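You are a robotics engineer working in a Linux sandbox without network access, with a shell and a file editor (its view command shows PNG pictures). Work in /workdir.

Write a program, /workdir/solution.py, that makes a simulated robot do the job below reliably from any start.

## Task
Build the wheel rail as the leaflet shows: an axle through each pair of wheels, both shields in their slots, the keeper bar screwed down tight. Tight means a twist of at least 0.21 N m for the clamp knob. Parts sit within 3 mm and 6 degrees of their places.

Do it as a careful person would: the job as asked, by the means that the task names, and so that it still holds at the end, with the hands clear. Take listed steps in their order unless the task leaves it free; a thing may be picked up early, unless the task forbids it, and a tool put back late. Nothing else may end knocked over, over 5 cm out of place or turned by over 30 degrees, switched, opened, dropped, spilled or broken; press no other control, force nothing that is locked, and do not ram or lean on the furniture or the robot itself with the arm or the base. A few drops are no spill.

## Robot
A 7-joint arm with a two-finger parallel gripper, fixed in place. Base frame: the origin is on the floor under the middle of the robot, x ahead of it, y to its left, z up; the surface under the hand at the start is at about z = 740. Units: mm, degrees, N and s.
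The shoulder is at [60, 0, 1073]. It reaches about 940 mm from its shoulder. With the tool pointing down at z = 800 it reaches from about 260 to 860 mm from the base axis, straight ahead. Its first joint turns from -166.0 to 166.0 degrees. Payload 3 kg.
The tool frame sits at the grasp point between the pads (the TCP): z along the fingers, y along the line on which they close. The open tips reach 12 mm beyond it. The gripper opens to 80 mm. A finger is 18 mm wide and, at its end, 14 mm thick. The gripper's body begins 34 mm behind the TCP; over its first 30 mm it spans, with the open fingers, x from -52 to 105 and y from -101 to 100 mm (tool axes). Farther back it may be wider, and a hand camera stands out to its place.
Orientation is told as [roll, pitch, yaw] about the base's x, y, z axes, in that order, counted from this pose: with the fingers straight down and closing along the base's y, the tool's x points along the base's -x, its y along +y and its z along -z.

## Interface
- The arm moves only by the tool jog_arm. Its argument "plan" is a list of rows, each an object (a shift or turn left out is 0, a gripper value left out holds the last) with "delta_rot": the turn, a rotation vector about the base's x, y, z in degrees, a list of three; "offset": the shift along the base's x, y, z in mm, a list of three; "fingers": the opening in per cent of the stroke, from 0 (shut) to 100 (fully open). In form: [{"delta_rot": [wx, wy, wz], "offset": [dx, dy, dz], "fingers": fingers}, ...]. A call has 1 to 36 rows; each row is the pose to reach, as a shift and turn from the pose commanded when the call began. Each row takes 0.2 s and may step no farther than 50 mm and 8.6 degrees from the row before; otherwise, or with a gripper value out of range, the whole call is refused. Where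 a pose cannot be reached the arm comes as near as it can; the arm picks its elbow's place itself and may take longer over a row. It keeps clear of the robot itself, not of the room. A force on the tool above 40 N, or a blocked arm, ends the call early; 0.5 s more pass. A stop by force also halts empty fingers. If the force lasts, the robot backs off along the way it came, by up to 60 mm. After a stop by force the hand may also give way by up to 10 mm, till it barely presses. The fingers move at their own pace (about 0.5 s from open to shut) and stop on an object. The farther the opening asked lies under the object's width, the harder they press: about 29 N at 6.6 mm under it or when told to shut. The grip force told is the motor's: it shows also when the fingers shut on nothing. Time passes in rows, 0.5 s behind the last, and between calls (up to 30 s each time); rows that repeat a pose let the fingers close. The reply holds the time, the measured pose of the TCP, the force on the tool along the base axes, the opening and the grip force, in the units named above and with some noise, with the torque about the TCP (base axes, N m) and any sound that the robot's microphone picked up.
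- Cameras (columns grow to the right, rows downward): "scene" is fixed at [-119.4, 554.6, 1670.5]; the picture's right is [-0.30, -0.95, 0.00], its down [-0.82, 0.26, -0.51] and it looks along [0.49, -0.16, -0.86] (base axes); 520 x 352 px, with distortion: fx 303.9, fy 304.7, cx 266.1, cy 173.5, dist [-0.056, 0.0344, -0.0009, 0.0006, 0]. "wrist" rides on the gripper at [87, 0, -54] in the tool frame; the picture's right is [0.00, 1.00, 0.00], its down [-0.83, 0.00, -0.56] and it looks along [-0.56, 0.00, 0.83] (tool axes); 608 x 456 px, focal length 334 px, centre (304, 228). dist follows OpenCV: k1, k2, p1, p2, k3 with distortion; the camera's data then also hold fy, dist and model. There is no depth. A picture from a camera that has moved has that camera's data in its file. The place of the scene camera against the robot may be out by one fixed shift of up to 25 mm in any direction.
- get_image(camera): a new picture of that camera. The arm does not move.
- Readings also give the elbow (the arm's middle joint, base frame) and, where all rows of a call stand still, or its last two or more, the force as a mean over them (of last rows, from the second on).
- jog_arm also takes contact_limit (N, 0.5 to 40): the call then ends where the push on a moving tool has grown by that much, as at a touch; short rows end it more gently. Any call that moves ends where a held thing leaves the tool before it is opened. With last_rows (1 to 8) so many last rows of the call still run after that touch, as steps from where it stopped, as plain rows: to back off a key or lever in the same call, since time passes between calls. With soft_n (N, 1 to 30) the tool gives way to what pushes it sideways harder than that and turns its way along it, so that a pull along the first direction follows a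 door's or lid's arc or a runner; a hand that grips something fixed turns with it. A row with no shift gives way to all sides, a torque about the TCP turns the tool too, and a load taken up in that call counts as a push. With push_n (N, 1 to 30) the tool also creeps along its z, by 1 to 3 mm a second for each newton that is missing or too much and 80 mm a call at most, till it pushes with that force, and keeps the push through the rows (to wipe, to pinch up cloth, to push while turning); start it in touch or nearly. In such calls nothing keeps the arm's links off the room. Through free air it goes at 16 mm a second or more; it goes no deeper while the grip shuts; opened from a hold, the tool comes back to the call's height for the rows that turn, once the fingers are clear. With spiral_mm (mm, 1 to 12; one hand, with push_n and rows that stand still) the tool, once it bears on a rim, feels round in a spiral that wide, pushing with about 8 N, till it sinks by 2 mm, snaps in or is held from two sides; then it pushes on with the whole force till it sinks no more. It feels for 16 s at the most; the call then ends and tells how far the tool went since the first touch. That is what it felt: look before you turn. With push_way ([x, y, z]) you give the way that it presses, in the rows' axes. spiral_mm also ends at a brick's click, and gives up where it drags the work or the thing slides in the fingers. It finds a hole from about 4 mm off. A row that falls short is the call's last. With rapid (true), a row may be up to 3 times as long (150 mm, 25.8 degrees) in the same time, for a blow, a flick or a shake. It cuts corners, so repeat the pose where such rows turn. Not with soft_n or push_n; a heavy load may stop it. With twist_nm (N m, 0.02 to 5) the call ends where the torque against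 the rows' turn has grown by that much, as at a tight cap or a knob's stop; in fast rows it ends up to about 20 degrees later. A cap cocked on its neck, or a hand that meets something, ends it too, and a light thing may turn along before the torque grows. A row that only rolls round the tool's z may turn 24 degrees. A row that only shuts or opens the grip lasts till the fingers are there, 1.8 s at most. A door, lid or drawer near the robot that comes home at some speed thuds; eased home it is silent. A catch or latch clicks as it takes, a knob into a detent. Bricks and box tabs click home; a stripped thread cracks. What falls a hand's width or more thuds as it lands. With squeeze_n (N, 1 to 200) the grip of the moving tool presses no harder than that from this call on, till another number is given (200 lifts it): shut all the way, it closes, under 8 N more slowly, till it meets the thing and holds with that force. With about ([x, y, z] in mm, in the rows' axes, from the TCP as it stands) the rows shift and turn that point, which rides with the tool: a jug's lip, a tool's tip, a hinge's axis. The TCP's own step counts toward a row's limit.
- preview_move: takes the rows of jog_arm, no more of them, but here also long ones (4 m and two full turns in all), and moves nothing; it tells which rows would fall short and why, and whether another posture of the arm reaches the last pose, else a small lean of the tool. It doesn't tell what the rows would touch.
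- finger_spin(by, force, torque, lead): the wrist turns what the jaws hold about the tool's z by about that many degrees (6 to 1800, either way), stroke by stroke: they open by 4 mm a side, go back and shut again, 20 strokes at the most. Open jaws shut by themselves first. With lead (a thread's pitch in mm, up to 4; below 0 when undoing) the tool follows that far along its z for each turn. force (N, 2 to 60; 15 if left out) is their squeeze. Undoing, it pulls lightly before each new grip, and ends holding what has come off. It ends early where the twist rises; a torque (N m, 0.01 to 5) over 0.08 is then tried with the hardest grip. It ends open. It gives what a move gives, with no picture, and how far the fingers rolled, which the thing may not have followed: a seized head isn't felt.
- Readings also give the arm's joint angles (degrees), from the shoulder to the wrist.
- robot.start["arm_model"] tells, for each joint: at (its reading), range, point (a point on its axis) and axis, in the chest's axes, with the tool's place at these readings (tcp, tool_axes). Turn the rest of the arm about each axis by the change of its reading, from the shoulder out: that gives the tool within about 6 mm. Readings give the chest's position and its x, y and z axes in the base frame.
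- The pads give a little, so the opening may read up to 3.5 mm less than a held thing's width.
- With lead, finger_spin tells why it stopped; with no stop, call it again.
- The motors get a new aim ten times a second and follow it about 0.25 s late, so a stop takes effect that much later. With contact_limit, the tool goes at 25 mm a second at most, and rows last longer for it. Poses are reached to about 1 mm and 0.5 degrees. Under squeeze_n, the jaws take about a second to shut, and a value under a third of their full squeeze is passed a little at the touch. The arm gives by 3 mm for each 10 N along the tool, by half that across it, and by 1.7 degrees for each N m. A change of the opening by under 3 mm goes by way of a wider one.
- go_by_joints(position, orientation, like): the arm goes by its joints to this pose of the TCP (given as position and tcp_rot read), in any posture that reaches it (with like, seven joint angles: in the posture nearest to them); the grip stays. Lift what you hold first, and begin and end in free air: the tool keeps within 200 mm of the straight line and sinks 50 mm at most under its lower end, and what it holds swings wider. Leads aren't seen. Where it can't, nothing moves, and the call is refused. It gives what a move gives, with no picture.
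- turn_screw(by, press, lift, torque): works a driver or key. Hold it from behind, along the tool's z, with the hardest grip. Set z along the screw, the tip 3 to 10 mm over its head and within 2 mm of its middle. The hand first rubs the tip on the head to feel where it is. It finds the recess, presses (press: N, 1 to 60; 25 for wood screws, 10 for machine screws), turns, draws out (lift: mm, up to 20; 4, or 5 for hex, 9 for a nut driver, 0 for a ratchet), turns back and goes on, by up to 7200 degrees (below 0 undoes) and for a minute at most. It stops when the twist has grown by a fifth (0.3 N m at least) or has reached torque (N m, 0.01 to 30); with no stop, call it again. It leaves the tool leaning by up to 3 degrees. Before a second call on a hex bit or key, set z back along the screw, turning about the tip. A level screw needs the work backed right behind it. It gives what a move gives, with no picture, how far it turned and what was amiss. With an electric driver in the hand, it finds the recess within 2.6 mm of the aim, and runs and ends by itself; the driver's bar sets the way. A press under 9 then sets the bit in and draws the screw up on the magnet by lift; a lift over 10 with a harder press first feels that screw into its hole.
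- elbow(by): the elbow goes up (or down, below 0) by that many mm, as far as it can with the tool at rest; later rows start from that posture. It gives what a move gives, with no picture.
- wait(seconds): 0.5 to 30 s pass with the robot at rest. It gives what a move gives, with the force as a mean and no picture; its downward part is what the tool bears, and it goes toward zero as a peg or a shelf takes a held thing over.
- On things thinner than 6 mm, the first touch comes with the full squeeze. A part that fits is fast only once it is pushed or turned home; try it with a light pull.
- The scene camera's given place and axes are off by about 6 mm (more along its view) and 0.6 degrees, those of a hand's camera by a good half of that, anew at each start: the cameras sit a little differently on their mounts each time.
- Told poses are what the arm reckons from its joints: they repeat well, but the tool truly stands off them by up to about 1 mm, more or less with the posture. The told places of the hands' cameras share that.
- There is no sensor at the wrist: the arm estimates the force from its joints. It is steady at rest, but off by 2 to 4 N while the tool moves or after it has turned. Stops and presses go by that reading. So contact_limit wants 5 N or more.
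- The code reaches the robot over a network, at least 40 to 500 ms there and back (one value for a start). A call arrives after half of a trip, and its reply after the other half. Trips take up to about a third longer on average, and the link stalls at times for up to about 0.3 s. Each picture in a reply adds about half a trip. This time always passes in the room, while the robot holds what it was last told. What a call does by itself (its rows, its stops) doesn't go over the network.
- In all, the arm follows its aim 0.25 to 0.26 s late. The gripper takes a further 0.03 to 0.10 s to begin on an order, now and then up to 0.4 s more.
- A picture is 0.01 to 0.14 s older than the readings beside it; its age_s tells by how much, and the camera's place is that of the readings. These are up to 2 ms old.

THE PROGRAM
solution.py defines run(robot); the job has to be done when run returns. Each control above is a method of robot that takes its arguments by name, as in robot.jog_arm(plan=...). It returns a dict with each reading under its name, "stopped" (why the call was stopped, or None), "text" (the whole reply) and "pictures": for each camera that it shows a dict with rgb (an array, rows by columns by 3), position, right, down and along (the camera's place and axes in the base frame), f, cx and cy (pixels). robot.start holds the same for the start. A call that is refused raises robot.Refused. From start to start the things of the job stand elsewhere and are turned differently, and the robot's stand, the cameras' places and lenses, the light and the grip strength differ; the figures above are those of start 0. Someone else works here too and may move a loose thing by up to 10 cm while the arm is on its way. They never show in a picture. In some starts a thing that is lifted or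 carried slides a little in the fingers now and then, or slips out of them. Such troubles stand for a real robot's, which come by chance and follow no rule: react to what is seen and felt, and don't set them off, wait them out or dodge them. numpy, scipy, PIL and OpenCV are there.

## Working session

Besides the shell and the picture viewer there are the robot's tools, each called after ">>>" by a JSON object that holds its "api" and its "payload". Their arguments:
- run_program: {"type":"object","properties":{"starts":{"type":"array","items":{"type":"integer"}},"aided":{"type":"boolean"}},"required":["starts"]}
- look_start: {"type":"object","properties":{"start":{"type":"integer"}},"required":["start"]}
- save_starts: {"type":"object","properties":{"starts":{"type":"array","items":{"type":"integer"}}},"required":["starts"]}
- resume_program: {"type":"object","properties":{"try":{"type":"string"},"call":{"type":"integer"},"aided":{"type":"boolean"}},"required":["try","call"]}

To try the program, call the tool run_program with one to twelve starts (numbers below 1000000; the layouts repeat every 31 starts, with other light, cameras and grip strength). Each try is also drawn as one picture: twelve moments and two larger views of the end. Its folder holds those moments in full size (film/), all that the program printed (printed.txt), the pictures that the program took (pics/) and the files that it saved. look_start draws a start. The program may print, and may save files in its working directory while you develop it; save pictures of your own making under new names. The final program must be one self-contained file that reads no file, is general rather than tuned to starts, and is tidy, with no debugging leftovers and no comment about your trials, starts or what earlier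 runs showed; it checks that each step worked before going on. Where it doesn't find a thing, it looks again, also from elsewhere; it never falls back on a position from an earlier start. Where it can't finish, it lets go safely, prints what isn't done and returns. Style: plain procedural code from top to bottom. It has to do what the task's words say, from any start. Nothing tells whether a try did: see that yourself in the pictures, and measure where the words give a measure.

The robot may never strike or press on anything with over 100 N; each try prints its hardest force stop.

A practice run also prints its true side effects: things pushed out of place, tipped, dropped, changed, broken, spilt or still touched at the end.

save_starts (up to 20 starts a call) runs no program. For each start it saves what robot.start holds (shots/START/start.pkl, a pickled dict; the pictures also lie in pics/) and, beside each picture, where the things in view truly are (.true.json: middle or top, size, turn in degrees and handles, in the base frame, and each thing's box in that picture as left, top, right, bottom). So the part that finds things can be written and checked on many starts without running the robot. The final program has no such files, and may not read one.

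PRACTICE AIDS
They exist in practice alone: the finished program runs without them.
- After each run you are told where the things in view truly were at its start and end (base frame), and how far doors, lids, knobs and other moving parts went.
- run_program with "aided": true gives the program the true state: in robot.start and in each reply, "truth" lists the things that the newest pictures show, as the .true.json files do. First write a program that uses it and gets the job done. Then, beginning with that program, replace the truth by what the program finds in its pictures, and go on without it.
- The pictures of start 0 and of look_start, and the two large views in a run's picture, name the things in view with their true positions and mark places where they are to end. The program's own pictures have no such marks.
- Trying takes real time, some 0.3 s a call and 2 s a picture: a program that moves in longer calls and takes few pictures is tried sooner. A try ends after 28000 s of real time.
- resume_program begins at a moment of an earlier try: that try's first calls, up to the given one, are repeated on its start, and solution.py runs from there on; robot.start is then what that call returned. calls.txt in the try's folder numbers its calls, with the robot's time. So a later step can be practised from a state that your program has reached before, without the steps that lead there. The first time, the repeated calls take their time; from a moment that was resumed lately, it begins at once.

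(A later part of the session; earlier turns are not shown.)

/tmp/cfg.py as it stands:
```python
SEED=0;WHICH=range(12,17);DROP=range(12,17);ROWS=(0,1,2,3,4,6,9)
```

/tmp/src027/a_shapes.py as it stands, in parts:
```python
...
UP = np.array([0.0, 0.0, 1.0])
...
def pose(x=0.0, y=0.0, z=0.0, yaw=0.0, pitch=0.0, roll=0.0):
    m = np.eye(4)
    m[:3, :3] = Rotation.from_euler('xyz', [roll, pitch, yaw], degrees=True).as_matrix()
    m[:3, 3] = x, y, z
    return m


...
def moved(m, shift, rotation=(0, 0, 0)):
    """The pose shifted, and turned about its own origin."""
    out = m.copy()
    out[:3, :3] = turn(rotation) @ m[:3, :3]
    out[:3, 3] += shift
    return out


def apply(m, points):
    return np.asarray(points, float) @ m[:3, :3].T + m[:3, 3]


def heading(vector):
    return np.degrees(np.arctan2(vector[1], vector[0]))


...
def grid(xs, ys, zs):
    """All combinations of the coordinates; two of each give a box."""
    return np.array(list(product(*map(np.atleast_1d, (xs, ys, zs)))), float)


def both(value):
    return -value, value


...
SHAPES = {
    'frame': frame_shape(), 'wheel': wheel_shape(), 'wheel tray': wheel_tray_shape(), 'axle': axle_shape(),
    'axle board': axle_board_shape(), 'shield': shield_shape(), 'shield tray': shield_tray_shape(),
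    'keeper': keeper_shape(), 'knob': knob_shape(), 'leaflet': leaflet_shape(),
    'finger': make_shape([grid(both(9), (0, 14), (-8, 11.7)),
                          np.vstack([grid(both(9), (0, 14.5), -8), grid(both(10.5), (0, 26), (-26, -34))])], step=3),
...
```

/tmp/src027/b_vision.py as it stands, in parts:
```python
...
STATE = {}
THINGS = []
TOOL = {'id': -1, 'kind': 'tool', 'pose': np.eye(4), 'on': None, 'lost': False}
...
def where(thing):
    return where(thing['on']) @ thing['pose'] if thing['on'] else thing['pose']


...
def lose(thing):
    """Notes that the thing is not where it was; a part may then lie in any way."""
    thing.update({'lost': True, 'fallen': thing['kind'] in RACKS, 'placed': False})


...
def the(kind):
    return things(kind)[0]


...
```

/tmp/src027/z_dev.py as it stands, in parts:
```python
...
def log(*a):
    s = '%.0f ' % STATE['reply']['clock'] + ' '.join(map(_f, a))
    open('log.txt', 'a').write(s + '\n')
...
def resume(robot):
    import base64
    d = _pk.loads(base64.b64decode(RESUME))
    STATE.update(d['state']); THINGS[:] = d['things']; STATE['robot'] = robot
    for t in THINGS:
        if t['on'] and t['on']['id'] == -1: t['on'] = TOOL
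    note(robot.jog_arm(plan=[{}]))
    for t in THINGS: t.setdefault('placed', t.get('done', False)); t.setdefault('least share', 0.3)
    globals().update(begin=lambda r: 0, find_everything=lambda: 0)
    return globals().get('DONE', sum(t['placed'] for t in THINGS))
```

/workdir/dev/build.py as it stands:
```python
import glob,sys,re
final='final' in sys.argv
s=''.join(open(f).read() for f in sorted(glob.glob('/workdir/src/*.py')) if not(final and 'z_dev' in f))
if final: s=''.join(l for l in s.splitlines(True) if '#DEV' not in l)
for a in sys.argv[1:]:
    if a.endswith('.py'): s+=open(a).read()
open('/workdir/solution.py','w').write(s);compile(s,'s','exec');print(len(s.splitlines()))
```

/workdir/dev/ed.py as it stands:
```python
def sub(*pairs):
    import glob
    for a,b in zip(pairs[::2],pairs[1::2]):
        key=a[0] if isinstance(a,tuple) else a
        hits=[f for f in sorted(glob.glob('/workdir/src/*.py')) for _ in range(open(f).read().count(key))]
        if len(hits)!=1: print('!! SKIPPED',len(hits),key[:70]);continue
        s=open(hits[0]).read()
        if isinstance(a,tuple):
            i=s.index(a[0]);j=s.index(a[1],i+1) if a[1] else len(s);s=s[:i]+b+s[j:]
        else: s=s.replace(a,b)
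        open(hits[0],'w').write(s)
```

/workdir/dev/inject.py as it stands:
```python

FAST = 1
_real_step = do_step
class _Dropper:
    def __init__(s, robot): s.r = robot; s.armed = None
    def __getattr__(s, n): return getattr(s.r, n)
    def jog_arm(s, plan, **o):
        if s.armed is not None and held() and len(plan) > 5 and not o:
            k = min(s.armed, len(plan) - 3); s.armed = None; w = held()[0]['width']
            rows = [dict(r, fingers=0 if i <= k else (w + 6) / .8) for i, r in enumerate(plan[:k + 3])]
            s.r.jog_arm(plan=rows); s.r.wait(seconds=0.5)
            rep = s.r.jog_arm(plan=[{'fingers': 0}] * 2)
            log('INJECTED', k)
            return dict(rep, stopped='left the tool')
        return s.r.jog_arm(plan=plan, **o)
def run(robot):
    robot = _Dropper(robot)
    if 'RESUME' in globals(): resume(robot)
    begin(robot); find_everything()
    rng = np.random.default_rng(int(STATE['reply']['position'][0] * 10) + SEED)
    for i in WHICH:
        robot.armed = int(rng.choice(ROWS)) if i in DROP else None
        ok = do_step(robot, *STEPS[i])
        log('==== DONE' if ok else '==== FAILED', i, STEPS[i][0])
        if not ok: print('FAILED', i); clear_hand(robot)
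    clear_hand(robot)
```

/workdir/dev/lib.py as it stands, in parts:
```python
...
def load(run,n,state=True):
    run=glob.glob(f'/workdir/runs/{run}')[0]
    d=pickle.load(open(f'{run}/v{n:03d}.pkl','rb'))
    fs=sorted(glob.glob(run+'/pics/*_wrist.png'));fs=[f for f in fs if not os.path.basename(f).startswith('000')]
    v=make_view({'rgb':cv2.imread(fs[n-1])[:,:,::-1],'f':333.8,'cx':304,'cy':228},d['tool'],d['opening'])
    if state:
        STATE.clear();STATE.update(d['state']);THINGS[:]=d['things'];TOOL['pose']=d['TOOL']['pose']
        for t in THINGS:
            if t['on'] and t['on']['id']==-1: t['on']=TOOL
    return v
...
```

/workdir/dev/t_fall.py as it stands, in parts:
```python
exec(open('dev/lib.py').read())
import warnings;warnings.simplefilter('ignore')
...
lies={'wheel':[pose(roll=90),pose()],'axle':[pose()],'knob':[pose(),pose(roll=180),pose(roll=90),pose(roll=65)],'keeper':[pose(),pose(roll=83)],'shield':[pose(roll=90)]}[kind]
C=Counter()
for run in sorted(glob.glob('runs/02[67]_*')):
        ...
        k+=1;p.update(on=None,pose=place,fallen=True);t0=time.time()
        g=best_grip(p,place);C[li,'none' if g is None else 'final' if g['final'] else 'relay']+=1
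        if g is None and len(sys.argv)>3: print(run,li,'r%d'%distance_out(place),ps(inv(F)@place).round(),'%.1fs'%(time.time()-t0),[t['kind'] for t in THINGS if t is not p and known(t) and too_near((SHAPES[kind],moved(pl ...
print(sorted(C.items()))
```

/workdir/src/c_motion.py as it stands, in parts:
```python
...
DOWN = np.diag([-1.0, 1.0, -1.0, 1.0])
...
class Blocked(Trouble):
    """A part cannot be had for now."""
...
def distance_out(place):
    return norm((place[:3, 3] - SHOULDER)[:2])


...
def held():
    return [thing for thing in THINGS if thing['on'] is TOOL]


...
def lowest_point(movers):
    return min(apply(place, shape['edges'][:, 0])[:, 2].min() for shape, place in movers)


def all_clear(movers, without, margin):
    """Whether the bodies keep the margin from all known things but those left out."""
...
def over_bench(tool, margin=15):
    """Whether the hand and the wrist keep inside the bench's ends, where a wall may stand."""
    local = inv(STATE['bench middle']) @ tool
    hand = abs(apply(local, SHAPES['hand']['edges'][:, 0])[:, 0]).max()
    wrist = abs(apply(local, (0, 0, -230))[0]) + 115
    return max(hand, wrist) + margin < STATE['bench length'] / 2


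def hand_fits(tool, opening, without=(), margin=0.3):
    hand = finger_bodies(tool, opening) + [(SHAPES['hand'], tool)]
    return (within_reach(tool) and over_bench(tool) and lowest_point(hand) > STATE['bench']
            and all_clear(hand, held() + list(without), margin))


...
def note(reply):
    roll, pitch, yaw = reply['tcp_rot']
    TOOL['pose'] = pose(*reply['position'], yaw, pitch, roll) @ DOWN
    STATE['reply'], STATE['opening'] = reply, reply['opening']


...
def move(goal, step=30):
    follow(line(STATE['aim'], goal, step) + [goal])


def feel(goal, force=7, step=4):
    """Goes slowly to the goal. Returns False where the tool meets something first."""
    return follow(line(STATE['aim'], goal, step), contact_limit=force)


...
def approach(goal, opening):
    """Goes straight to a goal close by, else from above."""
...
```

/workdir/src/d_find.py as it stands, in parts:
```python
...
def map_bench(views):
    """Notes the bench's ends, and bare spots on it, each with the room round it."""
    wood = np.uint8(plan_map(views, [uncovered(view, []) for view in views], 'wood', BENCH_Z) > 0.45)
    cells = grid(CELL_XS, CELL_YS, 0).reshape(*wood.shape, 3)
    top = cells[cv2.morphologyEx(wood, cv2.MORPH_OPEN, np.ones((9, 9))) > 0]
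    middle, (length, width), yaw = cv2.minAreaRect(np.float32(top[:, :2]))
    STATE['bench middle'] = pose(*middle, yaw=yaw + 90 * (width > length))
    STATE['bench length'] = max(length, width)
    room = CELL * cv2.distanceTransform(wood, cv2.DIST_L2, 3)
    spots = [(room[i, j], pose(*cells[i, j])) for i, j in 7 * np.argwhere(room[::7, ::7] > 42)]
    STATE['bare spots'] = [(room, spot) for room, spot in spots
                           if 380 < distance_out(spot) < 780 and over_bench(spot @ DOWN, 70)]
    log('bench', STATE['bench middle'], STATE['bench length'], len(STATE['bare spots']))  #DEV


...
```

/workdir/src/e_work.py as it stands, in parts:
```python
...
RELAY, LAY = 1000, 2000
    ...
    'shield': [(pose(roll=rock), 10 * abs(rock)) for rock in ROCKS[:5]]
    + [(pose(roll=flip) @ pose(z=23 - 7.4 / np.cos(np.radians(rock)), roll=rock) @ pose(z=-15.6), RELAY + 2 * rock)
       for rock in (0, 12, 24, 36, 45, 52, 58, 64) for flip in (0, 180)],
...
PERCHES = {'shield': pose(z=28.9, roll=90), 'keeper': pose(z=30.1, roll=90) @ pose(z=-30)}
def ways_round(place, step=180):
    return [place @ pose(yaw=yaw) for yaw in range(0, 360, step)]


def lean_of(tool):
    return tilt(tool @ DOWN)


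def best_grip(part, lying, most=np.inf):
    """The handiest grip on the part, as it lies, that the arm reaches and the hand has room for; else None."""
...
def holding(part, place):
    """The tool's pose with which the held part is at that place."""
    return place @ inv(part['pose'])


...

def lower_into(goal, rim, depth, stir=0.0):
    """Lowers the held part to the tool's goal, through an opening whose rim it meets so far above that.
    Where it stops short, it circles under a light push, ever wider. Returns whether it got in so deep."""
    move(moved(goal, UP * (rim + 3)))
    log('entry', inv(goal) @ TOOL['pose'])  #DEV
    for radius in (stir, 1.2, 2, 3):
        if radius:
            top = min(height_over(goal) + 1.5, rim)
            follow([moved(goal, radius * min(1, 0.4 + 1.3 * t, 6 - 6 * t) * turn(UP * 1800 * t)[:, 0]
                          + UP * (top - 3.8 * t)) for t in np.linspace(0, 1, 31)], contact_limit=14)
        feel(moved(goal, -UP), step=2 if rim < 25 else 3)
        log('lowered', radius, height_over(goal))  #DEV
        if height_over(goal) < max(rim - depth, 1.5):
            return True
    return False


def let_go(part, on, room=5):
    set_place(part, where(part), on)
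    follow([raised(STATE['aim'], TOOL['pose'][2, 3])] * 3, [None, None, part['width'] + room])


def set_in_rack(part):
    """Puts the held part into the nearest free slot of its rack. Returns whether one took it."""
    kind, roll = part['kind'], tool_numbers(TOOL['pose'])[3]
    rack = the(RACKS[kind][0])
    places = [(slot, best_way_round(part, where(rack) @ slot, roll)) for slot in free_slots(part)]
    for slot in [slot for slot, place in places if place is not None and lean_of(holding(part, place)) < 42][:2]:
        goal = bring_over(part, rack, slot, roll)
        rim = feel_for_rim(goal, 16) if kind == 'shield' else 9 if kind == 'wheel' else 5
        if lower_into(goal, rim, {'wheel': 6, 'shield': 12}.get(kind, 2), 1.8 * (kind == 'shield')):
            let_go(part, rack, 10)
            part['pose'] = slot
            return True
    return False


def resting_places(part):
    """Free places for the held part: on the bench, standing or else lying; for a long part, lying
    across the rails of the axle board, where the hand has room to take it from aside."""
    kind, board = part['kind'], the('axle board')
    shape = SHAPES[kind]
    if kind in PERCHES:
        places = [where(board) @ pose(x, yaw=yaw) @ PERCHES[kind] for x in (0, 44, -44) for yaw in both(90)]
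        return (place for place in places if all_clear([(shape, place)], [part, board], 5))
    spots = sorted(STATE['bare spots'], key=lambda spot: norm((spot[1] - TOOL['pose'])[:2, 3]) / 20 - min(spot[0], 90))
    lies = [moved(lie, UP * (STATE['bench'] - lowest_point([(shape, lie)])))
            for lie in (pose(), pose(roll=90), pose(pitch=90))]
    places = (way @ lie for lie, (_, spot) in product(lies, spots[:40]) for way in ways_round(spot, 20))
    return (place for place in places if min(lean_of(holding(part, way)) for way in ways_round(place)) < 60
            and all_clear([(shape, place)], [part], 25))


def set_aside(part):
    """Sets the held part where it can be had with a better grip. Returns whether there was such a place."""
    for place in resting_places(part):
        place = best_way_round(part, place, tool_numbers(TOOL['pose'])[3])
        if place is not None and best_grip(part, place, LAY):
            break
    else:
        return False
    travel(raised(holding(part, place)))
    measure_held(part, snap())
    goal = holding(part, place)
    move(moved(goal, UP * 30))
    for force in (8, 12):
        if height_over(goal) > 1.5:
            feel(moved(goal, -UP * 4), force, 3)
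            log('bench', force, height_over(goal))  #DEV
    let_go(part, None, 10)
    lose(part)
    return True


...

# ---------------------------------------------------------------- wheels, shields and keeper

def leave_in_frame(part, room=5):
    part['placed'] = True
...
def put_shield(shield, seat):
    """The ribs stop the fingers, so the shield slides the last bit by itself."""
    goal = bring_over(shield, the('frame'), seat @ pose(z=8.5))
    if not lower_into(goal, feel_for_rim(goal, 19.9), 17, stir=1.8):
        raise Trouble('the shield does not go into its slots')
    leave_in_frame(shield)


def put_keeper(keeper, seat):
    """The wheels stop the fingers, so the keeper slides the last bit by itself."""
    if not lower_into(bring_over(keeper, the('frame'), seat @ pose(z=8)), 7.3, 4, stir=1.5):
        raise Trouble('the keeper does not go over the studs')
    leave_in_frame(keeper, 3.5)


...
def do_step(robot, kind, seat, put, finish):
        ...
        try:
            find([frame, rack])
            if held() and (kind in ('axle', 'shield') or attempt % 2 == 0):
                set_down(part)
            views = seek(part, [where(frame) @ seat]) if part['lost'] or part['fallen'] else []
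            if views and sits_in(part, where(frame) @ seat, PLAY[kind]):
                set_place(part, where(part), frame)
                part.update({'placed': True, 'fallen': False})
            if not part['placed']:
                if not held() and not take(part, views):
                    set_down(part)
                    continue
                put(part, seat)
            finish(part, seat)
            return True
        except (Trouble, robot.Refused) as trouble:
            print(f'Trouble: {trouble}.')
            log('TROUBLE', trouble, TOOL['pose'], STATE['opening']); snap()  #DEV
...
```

View /workdir/view/a.png

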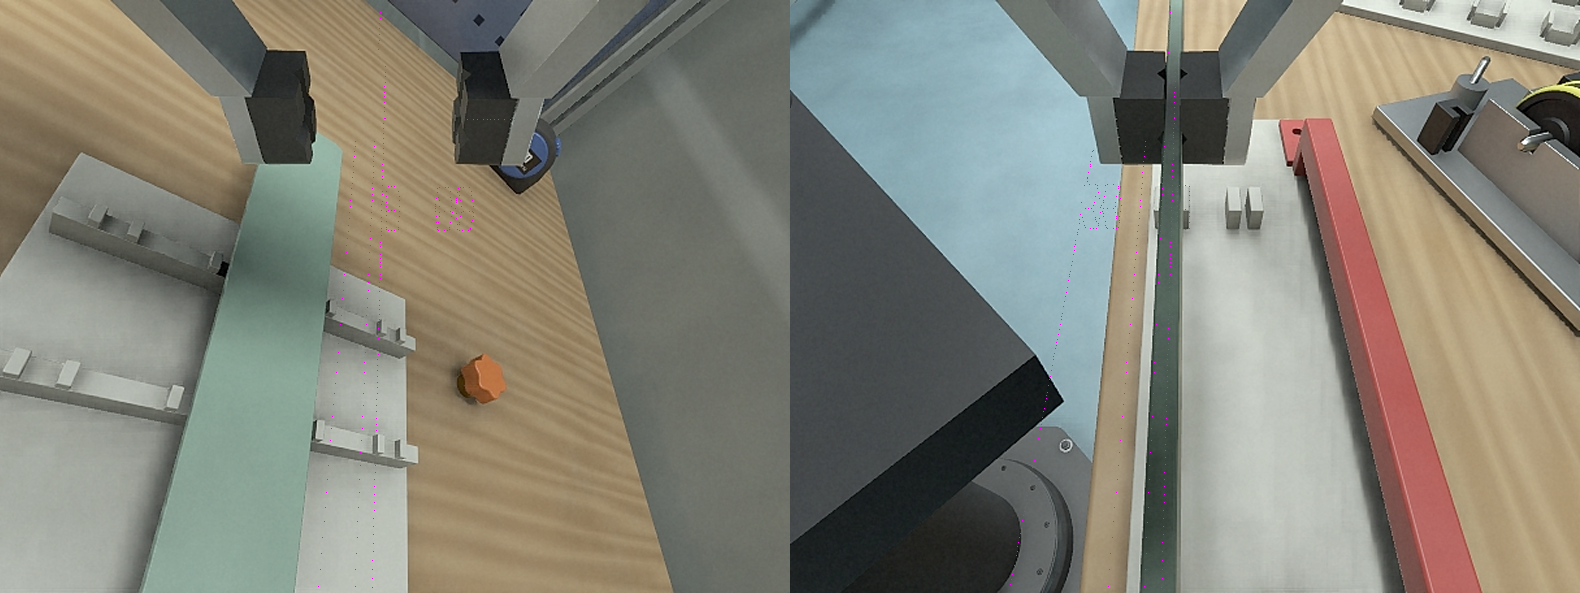

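```bash
cd /workdir && cat > /tmp/e.py <<'E'
exec(open('dev/ed.py').read())
sub("pose(z=-15.6), RELAY + 2 * rock)","pose(z=-15.6), 200 + 2 * rock)",
("def lower_into(","    move(moved(goal, UP * (rim + 3)))\n    log('entry'"),
'''def lower_into(goal, rim, depth, stirs=(0, 1.2, 2, 3)):
    """Lowers the held part to the tool's goal, through an opening whose rim it meets so far above that.
    Before each try it circles by that try's stir, under a light push. Returns whether it got in so deep."""
''',
"    for radius in (stir, 1.2, 2, 3):","    for radius in stirs:",
"17, stir=1.8)","17, (1.8, 1.2, 2, 3))","7.3, 4, stir=1.5)","7.3, 4, (1.5, 1.2, 2, 3))",
("        if lower_into(goal, rim, {'wheel': 6","    return False"),
"""        for aside in np.outer((0, 0.9, -0.9, 1.8, -1.8, 0.4, -0.4), (where(rack) @ slot)[:3, 1]):
            if lower_into(moved(goal, aside), rim, {'wheel': 6, 'shield': 12}.get(kind, 2), [0]):
                let_go(part, rack, 10)
                part['pose'] = slot
                return True
""",
("    spots = [(room[i, j]","    log('bench'"),
"""    STATE['bare spots'] = np.dstack([cells[..., :2], room])[::7, ::7][room[::7, ::7] > 30]
""",
"and bare spots on it, each with the room round it.","and bare spots on it: their x and y, and the room round them.",
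("def resting_places(part):","def set_aside"),
'''def resting_places(part):
    """Free places for the held part: standing or lying on the bench. A long part lies across the rails
    of the axle board instead, where the hand has room to take it from aside."""
    kind, board, bare = part['kind'], the('axle board'), STATE['bare spots']
    shape, lies = SHAPES[kind], [pose(), pose(roll=90), pose(pitch=90)]
    if kind in PERCHES:
        lies = lies[:1]
        for x, y, yaw in product((0, 44, -44), (0, 20, -20), both(90)):
            place = where(board) @ pose(x, y, yaw=yaw) @ PERCHES[kind]
            if all_clear([(shape, place)], [part, board], 5):
                yield place
    spots = [pose(x, y) for x, y, _ in bare[np.argsort(
        norm(bare[:, :2] - TOOL['pose'][:2, 3], axis=1) / 20 - bare[:, 2].clip(0, 90))]]
    spots = [spot for spot in spots if 380 < distance_out(spot) < 780 and over_bench(spot @ DOWN, 70)]
    for lie, spot, yaw in product(lies, spots[:80], range(0, 360, 20)):
        place = spot @ pose(z=STATE['bench'] - lowest_point([(shape, lie)]), yaw=yaw) @ lie
        ends = apply(place, grid(np.linspace(-1, 1, 7) * shape['high'][0], 0, 0))
        room = (bare[:, 2] - norm(ends[:, None, :2] - bare[:, :2], axis=2)).max(axis=1).min()
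        lean = min(lean_of(holding(part, way)) for way in ways_round(place))
        if room > 20 and lean < 60 and all_clear([(shape, place)], [part], 25):
            yield place


''',
"""

# ---------------------------------------------------------------- wheels, shields""",'''

def plan_drag(part):
    """Where to press on the part, and the shift after which it can be gripped."""
    lying, shape = where(part), SHAPES[part['kind']]
    points = apply(lying, shape['edges'][:, 0])
    top = pose(*points.mean(axis=0)[:2], points[:, 2].max() + 13, heading(lying[:3, 0]))
    presses = [top @ pose(x * shape['high'][0], y, yaw=yaw) @ DOWN
               for x, y, yaw in product((0, 0.5, -0.5), (0, 7, -7), range(0, 360, 30))]
    presses = [tool for tool in presses if hand_fits(moved(tool, -UP * 2), 0, [part])]
    for margin, distance, way in product((-0.5, -2.5), (45, 80, 115, 150), ways_round(where(the('frame')), 15)):
        shifts = np.linspace(0, 1, distance // 15)[1:, None] * distance * way[:3, 0]
        if presses and all_clear([(shape, moved(lying, shift)) for shift in shifts], [part], margin):
            if all(best_grip(part, moved(lying, shift)) for shift in shifts[-2:]):
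                for tool in presses:
                    if all(hand_fits(moved(tool, shift - UP * 2), 0, [part]) for shift in shifts):
                        return tool, shifts[-1]
    raise Blocked(f"the hand cannot get at the {part['kind']}")


def drag_free(part):
    """Drags a part that is hemmed in out into the open, under the shut fingers."""
    tool, shift = plan_drag(part)
    log('dragging', tool, shift)  #DEV
    approach(moved(tool, UP * 3), 0)
    lose(part)
    if not feel(moved(tool, -UP * 14), step=2):
        move(moved(STATE['aim'], -UP * 1.2))
        feel(moved(STATE['aim'], shift), 20)


# ---------------------------------------------------------------- wheels, shields''',
"""            if not part['placed']:
                if not held()""","""            if part['fallen'] and not best_grip(part, where(part)):
                drag_free(part)
                continue
            if not part['placed']:
                if not held()""")
E
python /tmp/e.py; python - <<'E'
s=open('dev/lib.py').read()
s=s.replace("fs=[f for f in fs if not os.path.basename(f).startswith('000')]","fs=fs[1:]")
s=s.replace("        for t in THINGS:\n            if t['on'] and","        if isinstance(STATE.get('bare spots'),list): STATE['bare spots']=np.array([[*p[:2,3],r] for r,p in STATE['bare spots']])\n        for t in THINGS:\n            if t['on'] and")
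open('dev/lib.py','w').write(s)
s=open('src/z_dev.py').read()
s=s.replace("    note(robot.jog_arm(plan=[{}]))","    if isinstance(STATE.get('bare spots'),list): STATE['bare spots']=np.array([[*p[:2,3],r] for r,p in STATE['bare spots']])\n    note(robot.jog_arm(plan=[{}]))")
open('src/z_dev.py','w').write(s)
s=open('dev/t_fall.py').read()
s=s.replace("g=best_grip(p,place);C[li,'none' if g is None else","g=best_grip(p,place)\n        if g is None:\n            try: plan_drag(p);g='drag';T.append(time.time()-t0)\n            except Blocked: pass\n        C[li,'none' if g is None else g if g=='drag' else").replace("C=Counter()","C=Counter();T=[0]").replace("print(sorted(C.items()))","print(sorted(C.items()),max(T))")
open('dev/t_fall.py','w').write(s)
E
ls runs/029_start34/pics | head -4; for k in shield axle; do python dev/t_fall.py $k 4 v| cut -c1-110; done
```

```text
244_wrist.json
244_wrist.png
247_wrist.json
247_wrist.png
026_start44 0 r792 [ -31.  117.    2.   90.   -0. -175.] 7.6s []
026_start53 0 r194 [   3. -419.    2.   90.   -0.  121.] 0.1s []
026_start83 0 r755 [-67.  97.   2.  90.  -0. 180.] 4.9s []
027_start49 0 r822 [-110.  156.    2.   90.   -0.  164.] 0.1s []
027_start52 0 r754 [ -36.  106.    2.   90.   -0. -178.] 6.1s ['leaflet']
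[((0, 'drag'), 22), ((0, 'none'), 5), ((0, 'relay'), 57)] 16.616652488708496
026_start33 0 r723 [100.  81.   4.  -0.   0.  -4.] 0.7s []
026_start40 0 r706 [40. 75.  4. -0.  0.  3.] 0.6s ['frame']
026_start43 0 r623 [ 34. -75.   4.  -0.   0.  12.] 56.1s ['frame']
027_start31 0 r708 [  18.   74.    4.    0.   -0. -169.] 0.7s ['frame']
[((0, 'drag'), 9), ((0, 'none'), 4), ((0, 'relay'), 71)] 26.895705938339233
```

```bash
cd /workdir && echo "SEED=0;WHICH=range(15);DROP=(10,11,12,13,14);ROWS=(2,3,4,5,6,8)" > /tmp/cfg.py; python dev/build.py dev/inject.py /tmp/cfg.py; cat > dev/rec.sh <<'E'
for r in runs/$1_*; do echo $r; grep "INJ\|sought\|TROUBLE\|====\|gripped\|dragging" $r/log.txt | awk '{ if ($2=="INJECTED") {printf "\n  %s I%s:", $1,$3; on=1} else if (!on) next; else if ($2=="sought") printf " %s(%s z%s r%s p%s)", $3, substr($4,1,1), $7, $8, $9; else if ($2=="TROUBLE") { if ($6!="slipped" || seen) printf " !%s-%s-%s-%s", $4,$5,$6,$7; seen=1 } else if ($2=="gripped") printf " g%s%s", $4, substr($NF,1,1); else if ($2=="dragging") printf " DRAG"; else {printf " %s", $3; on=0; seen=0}}' | cut -c1-${2:-330}; echo; done
E
```

```text
1797
```

>>> {"api": "run_program", "payload": {"starts": [1,2,7,8,12,15]}}

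```text
start 1: the program ran to its end; ended at 1083 s after 590 calls; force stops 0; side effects: none; picture: runs/030_start1/film.png
truly, at the start (base frame, mm): wheel rail frame middle [451.0, 481.0, 764.0], turned -44.0 degrees; rail wheel middle [16.0, 562.0, 779.0], turned -33.0 degrees; rail wheel middle [89.0, 514.0, 779.0], turned -33.0 degrees; rail wheel middle [49.0, 614.0, 779.0], turned -33.0 degrees; rail wheel middle [123.0, 566.0, 779.0], turned -33.0 degrees; rail wheel middle [83.0, 666.0, 779.0], turned -33.0 degrees; rail wheel middle [157.0, 618.0, 779.0], turned -33.0 degrees; rail wheel middle [117.0, 718.0, 779.0], turned -33.0 degrees; rail wheel middle [191.0, 670.0, 779.0], turned -33.0 degrees; steel axle middle [699.0, 290.0, 766.0], turned -49.0 degrees; steel axle middle [728.0, 257.0, 766.0], turned -49.0 degrees; steel axle middle [756.0, 224.0, 766.0], turned -49.0 degrees; steel axle middle [785.0, 190.0, 766.0], turned -49.0 degrees; side shield middle [274.0, 285.0, 768.0], turned -46.0 degrees; side shield middle [305.0, 314.0, 768.0], turned -46.0 degrees; keeper bar middle [336.0, 344.0, 764.0], turned -46.0 degrees
truly, at the end (base frame, mm): wheel rail frame middle [452.0, 481.0, 764.0], turned -44.0 degrees; rail wheel middle [368.0, 532.0, 783.0], turned -44.0 degrees; rail wheel middle [396.0, 561.0, 783.0], turned -44.0 degrees; rail wheel middle [414.0, 488.0, 783.0], turned -44.0 degrees; rail wheel middle [443.0, 517.0, 783.0], turned -44.0 degrees; rail wheel middle [461.0, 444.0, 783.0], turned -43.0 degrees; rail wheel middle [489.0, 473.0, 783.0], turned -43.0 degrees; rail wheel middle [507.0, 399.0, 783.0], turned -44.0 degrees; rail wheel middle [535.0, 429.0, 783.0], turned -44.0 degrees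; steel axle middle [382.0, 546.0, 784.0], turned -44.0 degrees; steel axle middle [429.0, 503.0, 784.0], turned -44.0 degrees; steel axle middle [475.0, 458.0, 784.0], turned -43.0 degrees; steel axle middle [521.0, 414.0, 784.0], turned -44.0 degrees; side shield middle [375.0, 398.0, 742.0], turned -45.0 degrees; side shield middle [486.0, 517.0, 775.0], turned -44.0 degrees; keeper bar middle [452.0, 481.0, 787.0], turned -43.0 degrees
Trouble: the axle has slipped out of the fingers.
Trouble: the axle has slipped out of the fingers.
Trouble: the axle has slipped out of the fingers.
Trouble: the shield has slipped out of the fingers.
Trouble: the shield is nowhere to be seen.
Trouble: the shield is nowhere to be seen.
Trouble: the shield is nowhere to be seen.
FAILED 13
Trouble: the keeper has slipped out of the fingers.

start 2: the program ran to its end; ended at 1024 s after 566 calls; force stops 0; side effects: none; picture: runs/030_start2/film.png
truly, at the start (base frame, mm): wheel rail frame middle [524.0, 416.0, 764.0], turned 140.0 degrees; rail wheel middle [120.0, 554.0, 779.0], turned -45.0 degrees; rail wheel middle [182.0, 492.0, 779.0], turned -45.0 degrees; rail wheel middle [164.0, 598.0, 779.0], turned -45.0 degrees; rail wheel middle [226.0, 536.0, 779.0], turned -45.0 degrees; rail wheel middle [207.0, 642.0, 779.0], turned -45.0 degrees; rail wheel middle [270.0, 580.0, 779.0], turned -45.0 degrees; rail wheel middle [251.0, 686.0, 779.0], turned -45.0 degrees; rail wheel middle [313.0, 624.0, 779.0], turned -45.0 degrees; steel axle middle [762.0, 260.0, 766.0], turned -58.0 degrees; steel axle middle [785.0, 223.0, 766.0], turned -58.0 degrees; steel axle middle [809.0, 186.0, 766.0], turned -58.0 degrees; steel axle middle [832.0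, 148.0, 766.0], turned -58.0 degrees; side shield middle [329.0, 270.0, 768.0], turned -42.0 degrees; side shield middle [357.0, 301.0, 768.0], turned -42.0 degrees; keeper bar middle [386.0, 334.0, 764.0], turned -42.0 degrees
truly, at the end (base frame, mm): wheel rail frame middle [524.0, 416.0, 764.0], turned 140.0 degrees; rail wheel middle [437.0, 461.0, 783.0], turned -40.0 degrees; rail wheel middle [463.0, 493.0, 783.0], turned -40.0 degrees; rail wheel middle [486.0, 421.0, 783.0], turned -40.0 degrees; rail wheel middle [512.0, 452.0, 783.0], turned -39.0 degrees; rail wheel middle [536.0, 379.0, 783.0], turned -40.0 degrees; rail wheel middle [562.0, 411.0, 783.0], turned -40.0 degrees; rail wheel middle [585.0, 339.0, 783.0], turned -40.0 degrees; rail wheel middle [611.0, 370.0, 783.0], turned -40.0 degrees; steel axle middle [450.0, 477.0, 784.0], turned -40.0 degrees; steel axle middle [500.0, 437.0, 784.0], turned -40.0 degrees; steel axle middle [599.0, 355.0, 784.0], turned -40.0 degrees; steel axle middle [549.0, 395.0, 784.0], turned -40.0 degrees; side shield middle [449.0, 364.0, 742.0], turned -39.0 degrees; side shield middle [556.0, 455.0, 775.0], turned -40.0 degrees; keeper bar middle [525.0, 416.0, 787.0], turned -40.0 degrees
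Trouble: the axle has slipped out of the fingers.
Trouble: the hand cannot get at the axle.
Trouble: the axle has slipped out of the fingers.
Trouble: the shield has slipped out of the fingers.
Trouble: the shield is nowhere to be seen.
Trouble: the shield is nowhere to be seen.
Trouble: the shield is nowhere to be seen.
FAILED 13
Trouble: the keeper has slipped out of the fingers.

start 7: the program ran to its end; ended at 1049 s after 528 calls; force stops 0; side effects: none; picture: runs/030_start7/film.png
truly, at the start (base frame, mm): wheel rail frame middle [396.0, 495.0, 764.0], turned -45.0 degrees; rail wheel middle [-13.0, 678.0, 779.0], turned -45.0 degrees; rail wheel middle [49.0, 617.0, 779.0], turned -45.0 degrees; rail wheel middle [31.0, 723.0, 779.0], turned -45.0 degrees; rail wheel middle [93.0, 661.0, 779.0], turned -45.0 degrees; rail wheel middle [74.0, 767.0, 779.0], turned -45.0 degrees; rail wheel middle [137.0, 705.0, 779.0], turned -45.0 degrees; rail wheel middle [118.0, 811.0, 779.0], turned -45.0 degrees; rail wheel middle [180.0, 749.0, 779.0], turned -45.0 degrees; steel axle middle [694.0, 325.0, 766.0], turned -71.0 degrees; steel axle middle [708.0, 283.0, 766.0], turned -71.0 degrees; steel axle middle [722.0, 242.0, 766.0], turned -71.0 degrees; steel axle middle [736.0, 200.0, 766.0], turned -71.0 degrees; side shield middle [217.0, 358.0, 768.0], turned -52.0 degrees; side shield middle [250.0, 384.0, 768.0], turned -52.0 degrees; keeper bar middle [284.0, 411.0, 764.0], turned -52.0 degrees
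truly, at the end (base frame, mm): wheel rail frame middle [396.0, 495.0, 764.0], turned -45.0 degrees; rail wheel middle [387.0, 532.0, 783.0], turned -45.0 degrees; rail wheel middle [342.0, 577.0, 783.0], turned -45.0 degrees; rail wheel middle [433.0, 486.0, 783.0], turned -45.0 degrees; rail wheel middle [314.0, 549.0, 783.0], turned -45.0 degrees; rail wheel middle [479.0, 441.0, 783.0], turned -45.0 degrees; rail wheel middle [360.0, 505.0, 783.0], turned -45.0 degrees; rail wheel middle [449.0, 415.0, 783.0], turned -45.0 degrees; rail wheel middle [405.0, 459.0, 783.0], turned -45.0 degrees; steel axle middle [597.0, 328.0, 744.0], turned -71.0 degrees; steel axle middle [329.0, 564.0, 784.0], turned -45.0 degrees; side shield middle [432.0, 531.0, 775.0], turned -45.0 degrees; side shield middle [360.0, 460.0, 775.0], turned -45.0 degrees; keeper bar middle [721.0, 250.0, 770.0], turned -161.0 degrees; clamp knob middle [518.0, 69.0, 751.0], turned 5.0 degrees; clamp knob middle [654.0, 149.0, 759.0], turned -174.0 degrees
Trouble: the wheel has slipped out of the fingers.
Trouble: the wheel has slipped out of the fingers.
Trouble: the axle has slipped out of the fingers.
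Trouble: the fingers did not get the axle.
Trouble: the hand cannot get at the axle.
Trouble: the axle is nowhere to be seen.
Trouble: the axle is nowhere to be seen.
FAILED 11
Trouble: the shield has slipped out of the fingers.
Trouble: the shield has slipped out of the fingers.
Trouble: the shield does not go into its slots.
Trouble: the keeper has slipped out of the fingers.
Trouble: there is no place to set the keeper down.
Trouble: the hand has no room to put the keeper in.
Trouble: there is no place to set the keeper down.
Trouble: the hand has no room to put the keeper in.
Trouble: there is no place to set the keeper down.
Trouble: the hand has no room to put the keeper in.
Trouble: there is no place to set the keeper down.
Trouble: the hand has no room to put the keeper in.
Trouble: there is no place to set the keeper down.
Trouble: the hand has no room to put the keeper in.
FAILED 14

start 8: the program ran to its end; ended at 1750 s after 888 calls; force stops 1, the hardest at 40 N; side effects: none; picture: runs/030_start8/film.png
truly, at the start (base frame, mm): wheel rail frame middle [452.0, 504.0, 764.0], turned 124.0 degrees; rail wheel middle [61.0, 680.0, 779.0], turned -56.0 degrees; rail wheel middle [109.0, 606.0, 779.0], turned -56.0 degrees; rail wheel middle [112.0, 714.0, 779.0], turned -56.0 degrees; rail wheel middle [161.0, 641.0, 779.0], turned -56.0 degrees; rail wheel middle [164.0, 748.0, 779.0], turned -56.0 degrees; rail wheel middle [213.0, 675.0, 779.0], turned -56.0 degrees; rail wheel middle [216.0, 783.0, 779.0], turned -56.0 degrees; rail wheel middle [264.0, 709.0, 779.0], turned -56.0 degrees; steel axle middle [618.0, 309.0, 766.0], turned -45.0 degrees; steel axle middle [649.0, 278.0, 766.0], turned -45.0 degrees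; steel axle middle [680.0, 247.0, 766.0], turned -45.0 degrees; steel axle middle [711.0, 216.0, 766.0], turned -45.0 degrees; side shield middle [294.0, 335.0, 768.0], turned -46.0 degrees; side shield middle [324.0, 364.0, 768.0], turned -46.0 degrees; keeper bar middle [356.0, 394.0, 764.0], turned -46.0 degrees
truly, at the end (base frame, mm): wheel rail frame middle [451.0, 502.0, 764.0], turned 123.0 degrees; rail wheel middle [450.0, 541.0, 783.0], turned -56.0 degrees; rail wheel middle [414.0, 593.0, 783.0], turned -57.0 degrees; rail wheel middle [486.0, 487.0, 783.0], turned -56.0 degrees; rail wheel middle [381.0, 571.0, 783.0], turned -57.0 degrees; rail wheel middle [521.0, 433.0, 783.0], turned -57.0 degrees; rail wheel middle [416.0, 518.0, 783.0], turned -57.0 degrees; rail wheel middle [488.0, 412.0, 783.0], turned -57.0 degrees; rail wheel middle [452.0, 464.0, 783.0], turned -57.0 degrees; steel axle middle [401.0, 584.0, 784.0], turned -57.0 degrees; steel axle middle [445.0, 537.0, 784.0], turned -57.0 degrees; steel axle middle [483.0, 485.0, 784.0], turned 123.0 degrees; steel axle middle [512.0, 428.0, 784.0], turned -57.0 degrees; side shield middle [384.0, 432.0, 745.0], turned -55.0 degrees; side shield middle [409.0, 475.0, 775.0], turned -57.0 degrees; keeper bar middle [450.0, 503.0, 787.0], turned -56.0 degrees
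Trouble: the axle has slipped out of the fingers.
Trouble: the fingers met something on the way to the axle.
Trouble: the fingers met something on the way to the axle.
Trouble: the axle has slipped out of the fingers.
Trouble: the shield has slipped out of the fingers.
Trouble: the fingers did not get the shield.
Trouble: the fingers did not get the shield.
Trouble: the shield does not go into its slots.
Trouble: the shield does not go into its slots.
Trouble: the shield does not go into its slots.
Trouble: the shield does not go into its slots.
Trouble: the shield does not go into its slots.
Trouble: the shield does not go into its slots.
Trouble: the shield does not go into its slots.
Trouble: the shield does not go into its slots.
FAILED 12
Trouble: the shield has slipped out of the fingers.
Trouble: the shield is nowhere to be seen.
Trouble: the keeper has slipped out of the fingers.

start 12: the program ran to its end; ended at 778 s after 444 calls; force stops 0; side effects: none; picture: runs/030_start12/film.png
truly, at the start (base frame, mm): wheel rail frame middle [544.0, 505.0, 764.0], turned -49.0 degrees; rail wheel middle [130.0, 591.0, 779.0], turned -21.0 degrees; rail wheel middle [212.0, 560.0, 779.0], turned -21.0 degrees; rail wheel middle [152.0, 649.0, 779.0], turned -21.0 degrees; rail wheel middle [234.0, 618.0, 779.0], turned -21.0 degrees; rail wheel middle [174.0, 707.0, 779.0], turned -21.0 degrees; rail wheel middle [256.0, 676.0, 779.0], turned -21.0 degrees; rail wheel middle [196.0, 765.0, 779.0], turned -21.0 degrees; rail wheel middle [279.0, 734.0, 779.0], turned -21.0 degrees; steel axle middle [698.0, 257.0, 766.0], turned -44.0 degrees; steel axle middle [730.0, 227.0, 766.0], turned -44.0 degrees; steel axle middle [762.0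, 196.0, 766.0], turned -44.0 degrees; steel axle middle [793.0, 166.0, 766.0], turned -44.0 degrees; side shield middle [358.0, 287.0, 768.0], turned -45.0 degrees; side shield middle [387.0, 317.0, 768.0], turned -45.0 degrees; keeper bar middle [443.0, 430.0, 759.0], turned -47.0 degrees
truly, at the end (base frame, mm): wheel rail frame middle [544.0, 506.0, 764.0], turned -49.0 degrees; rail wheel middle [466.0, 565.0, 783.0], turned -49.0 degrees; rail wheel middle [496.0, 591.0, 783.0], turned -49.0 degrees; rail wheel middle [507.0, 517.0, 783.0], turned -49.0 degrees; rail wheel middle [538.0, 543.0, 783.0], turned -49.0 degrees; rail wheel middle [551.0, 469.0, 783.0], turned -49.0 degrees; rail wheel middle [581.0, 494.0, 783.0], turned -49.0 degrees; rail wheel middle [591.0, 421.0, 783.0], turned -50.0 degrees; rail wheel middle [622.0, 445.0, 783.0], turned -49.0 degrees; steel axle middle [481.0, 578.0, 784.0], turned -49.0 degrees; steel axle middle [522.0, 530.0, 784.0], turned -49.0 degrees; steel axle middle [830.0, 358.0, 744.0], turned -43.0 degrees; steel axle middle [565.0, 481.0, 784.0], turned -49.0 degrees; side shield middle [751.0, 213.0, 768.0], turned -134.0 degrees; side shield middle [582.0, 538.0, 775.0], turned -49.0 degrees; keeper bar middle [544.0, 506.0, 787.0], turned -49.0 degrees
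Trouble: the wheel has slipped out of the fingers.
Trouble: the axle has slipped out of the fingers.
Trouble: the hand cannot get at the axle.
Trouble: the axle is nowhere to be seen.
Trouble: the axle is nowhere to be seen.
FAILED 11
Trouble: the shield has slipped out of the fingers.
Trouble: a move fell short (out of reach).
Trouble: a move fell short (out of reach).
Trouble: a move fell short (out of reach).
Trouble: a move fell short (out of reach).
Trouble: a move fell short (out of reach).
FAILED 13
Trouble: the keeper has slipped out of the fingers.

start 15: the program ran to its end; ended at 1422 s after 686 calls; force stops 0; side effects: none; picture: runs/030_start15/film.png
truly, at the start (base frame, mm): wheel rail frame middle [525.0, 563.0, 764.0], turned -34.0 degrees; rail wheel middle [112.0, 698.0, 779.0], turned -55.0 degrees; rail wheel middle [163.0, 627.0, 779.0], turned -55.0 degrees; rail wheel middle [163.0, 734.0, 779.0], turned -55.0 degrees; rail wheel middle [214.0, 663.0, 779.0], turned -55.0 degrees; rail wheel middle [213.0, 770.0, 779.0], turned -55.0 degrees; rail wheel middle [264.0, 699.0, 779.0], turned -55.0 degrees; rail wheel middle [264.0, 806.0, 779.0], turned -55.0 degrees; rail wheel middle [315.0, 735.0, 779.0], turned -55.0 degrees; steel axle middle [718.0, 314.0, 766.0], turned -39.0 degrees; steel axle middle [752.0, 286.0, 766.0], turned -39.0 degrees; steel axle middle [786.0, 258.0, 766.0], turned -39.0 degrees; steel axle middle [820.0, 230.0, 766.0], turned -39.0 degrees; side shield middle [338.0, 361.0, 768.0], turned -44.0 degrees; side shield middle [367.0, 391.0, 768.0], turned -44.0 degrees; keeper bar middle [398.0, 423.0, 764.0], turned -44.0 degrees
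truly, at the end (base frame, mm): wheel rail frame middle [525.0, 563.0, 764.0], turned -34.0 degrees; rail wheel middle [510.0, 598.0, 783.0], turned -34.0 degrees; rail wheel middle [457.0, 634.0, 783.0], turned -34.0 degrees; rail wheel middle [563.0, 561.0, 783.0], turned -34.0 degrees; rail wheel middle [435.0, 602.0, 783.0], turned -34.0 degrees; rail wheel middle [617.0, 525.0, 783.0], turned -34.0 degrees; rail wheel middle [487.0, 565.0, 783.0], turned -34.0 degrees; rail wheel middle [594.0, 492.0, 783.0], turned -34.0 degrees; rail wheel middle [541.0, 529.0, 783.0], turned -34.0 degrees; steel axle middle [446.0, 618.0, 784.0], turned -34.0 degrees; steel axle middle [498.0, 582.0, 784.0], turned -34.0 degrees; steel axle middle [687.0, 361.0, 744.0], turned 146.0 degrees; steel axle middle [552.0, 545.0, 784.0], turned -34.0 degrees; side shield middle [389.0, 415.0, 768.0], turned -44.0 degrees; side shield middle [384.0, 406.0, 768.0], turned -44.0 degrees; keeper bar middle [524.0, 563.0, 787.0], turned -34.0 degrees
Trouble: the axle has slipped out of the fingers.
Trouble: the axle is nowhere to be seen.
Trouble: the hand cannot get at the axle.
Trouble: the hand cannot get at the axle.
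FAILED 11
Trouble: the shield has slipped out of the fingers.
Trouble: the fingers did not get the shield.
Trouble: the fingers did not get the shield.
Trouble: the fingers did not get the shield.
Trouble: the fingers did not get the shield.
Trouble: the fingers did not get the shield.
Trouble: the fingers did not get the shield.
Trouble: the fingers did not get the shield.
Trouble: the fingers did not get the shield.
Trouble: the fingers did not get the shield.
Trouble: the fingers did not get the shield.
Trouble: the fingers did not get the shield.
FAILED 12
Trouble: the fingers did not get the shield.
Trouble: the fingers did not get the shield.
Trouble: the fingers did not get the shield.
Trouble: the fingers did not get the shield.
Trouble: the fingers did not get the shield.
Trouble: the fingers did not get the shield.
Trouble: the fingers did not get the shield.
Trouble: the fingers did not get the shield.
Trouble: the fingers did not get the shield.
Trouble: the fingers did not get the shield.
Trouble: the fingers did not get the shield.
Trouble: the fingers did not get the shield.
FAILED 13
Trouble: the keeper is not where it should be.
Trouble: the keeper has slipped out of the fingers.
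```

```bash
cd /workdir && sh dev/rec.sh 030
```

```text
runs/030_start1

  304 I2: axle(F z766.5 r-0.00 p-0.00) g6.80T DONE
  364 I5: axle(T z766.1 r0.00 p-1.89) g6.50F g6.80T DONE
  458 I5: !shield-is-nowhere-to g3.10T DONE
  1030 I6: keeper(T z791.4 r44.5 p-0.03) g16.70T DONE

runs/030_start12

  306 I4: axle(T z742.6 r0.00 p-2.48) !hand-cannot-get-at g7.00T DONE
  526 I4: shield(T z751.1 r-73.4 p-0.70) DRAG shield(T z745.4 r86.7 p-1.30) g45.00F shield(T z767.3 r-90.0 p0.01) !move-fell-short-(out !move-fell-short-(out !move-fell-short-(out g3.10T DONE
  712 I3: keeper(T z739.0 r-0.41 p-0.08) g15.90T DONE

runs/030_start15

  297 I6: !axle-is-nowhere-to g7.00T DONE
  526 I3: shield(T z767.4 r22.7 p0.03) g8.40T !fingers-did-not-get shield(T z768.2 r21.0 p-0.03) g10.10T !fingers-did-not-get shield(T z767.5 r21.1 p-0.28) g10.40T !fingers-did-not-get shield(T z767.3 r-21.2 p0.15) g8.70T !fingers-did-not-get shield(T z768.3 r20.5 p0.37) g10.30T !fingers-did-not-get shield(T z767.9 r21.2 p-0.20)
  1350 I4: keeper(T z739.9 r0.11 p0.04) g15.90T DONE

runs/030_start2

  266 I6: axle(T z742.9 r0.00 p0.04) DRAG axle(T z742.0 r0.00 p-0.26) !hand-cannot-get-at g6.80T DONE
  380 I3: axle(T z743.3 r0.00 p-0.24) g6.50F g6.80T DONE
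  453 I6: !shield-is-nowhere-to g3.20T DONE
  998 I6: keeper(T z768.5 r-0.41 p0.01) DONE

runs/030_start7

  370 I4: axle(T z753.4 r0.00 p-18.3) g0.00F !fingers-did-not-get axle(T z745.0 r-0.00 p0.02) DRAG axle(T z773.5 r0.00 p-39.8) !hand-cannot-get-at g6.60T DONE
  671 I2: shield(T z784.3 r0.16 p-0.08) g3.10T DONE
  761 I4: shield(T z763.4 r4.80 p0.07) g3.20T !shield-does-not-go g3.10T DONE
  955 I2: keeper(T z751.8 r95.9 p-0.15) g16.70F keeper(T z769.9 r-89.2 p0.08) g22.40F !is-no-place-to !hand-has-no-room !is-no-place-to !hand-has-no-room !is-no-place-to !hand-has-no-room !is-no-place-to !hand-has-no-room !is-no-place-to !hand-has-no-room FAILED

runs/030_start8

  281 I6: axle(T z748.8 r0.00 p-5.56) !fingers-met-something-on axle(T z749.0 r-0.00 p-5.59) !fingers-met-something-on axle(T z748.6 r0.00 p-8.82) DRAG axle(T z742.7 r-0.00 p-1.88) DRAG axle(T z743.1 r-0.00 p-0.18) g6.70F g7.00T DONE
  600 I6: axle(T z766.0 r-0.00 p0.20) g7.00F g7.00T DONE
  751 I6: shield(T z781.2 r31.1 p8.47) g38.50F !fingers-did-not-get shield(T z782.2 r23.3 p8.80) g35.90F !fingers-did-not-get shield(T z774.5 r0.34 p0.11) DRAG shield(T z772.4 r-0.12 p3.95) g3.30T !shield-does-not-go g3.30T !shield-does-not-go g3.30T !shield-does-not-go g3.30T !shield-does-not-go g3.30T !shield-does-not-go g3.30
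  1478 I4: !shield-is-nowhere-to g3.30T DONE
  1698 I5: keeper(T z790.8 r-0.46 p-0.14) g15.90T DONE
```

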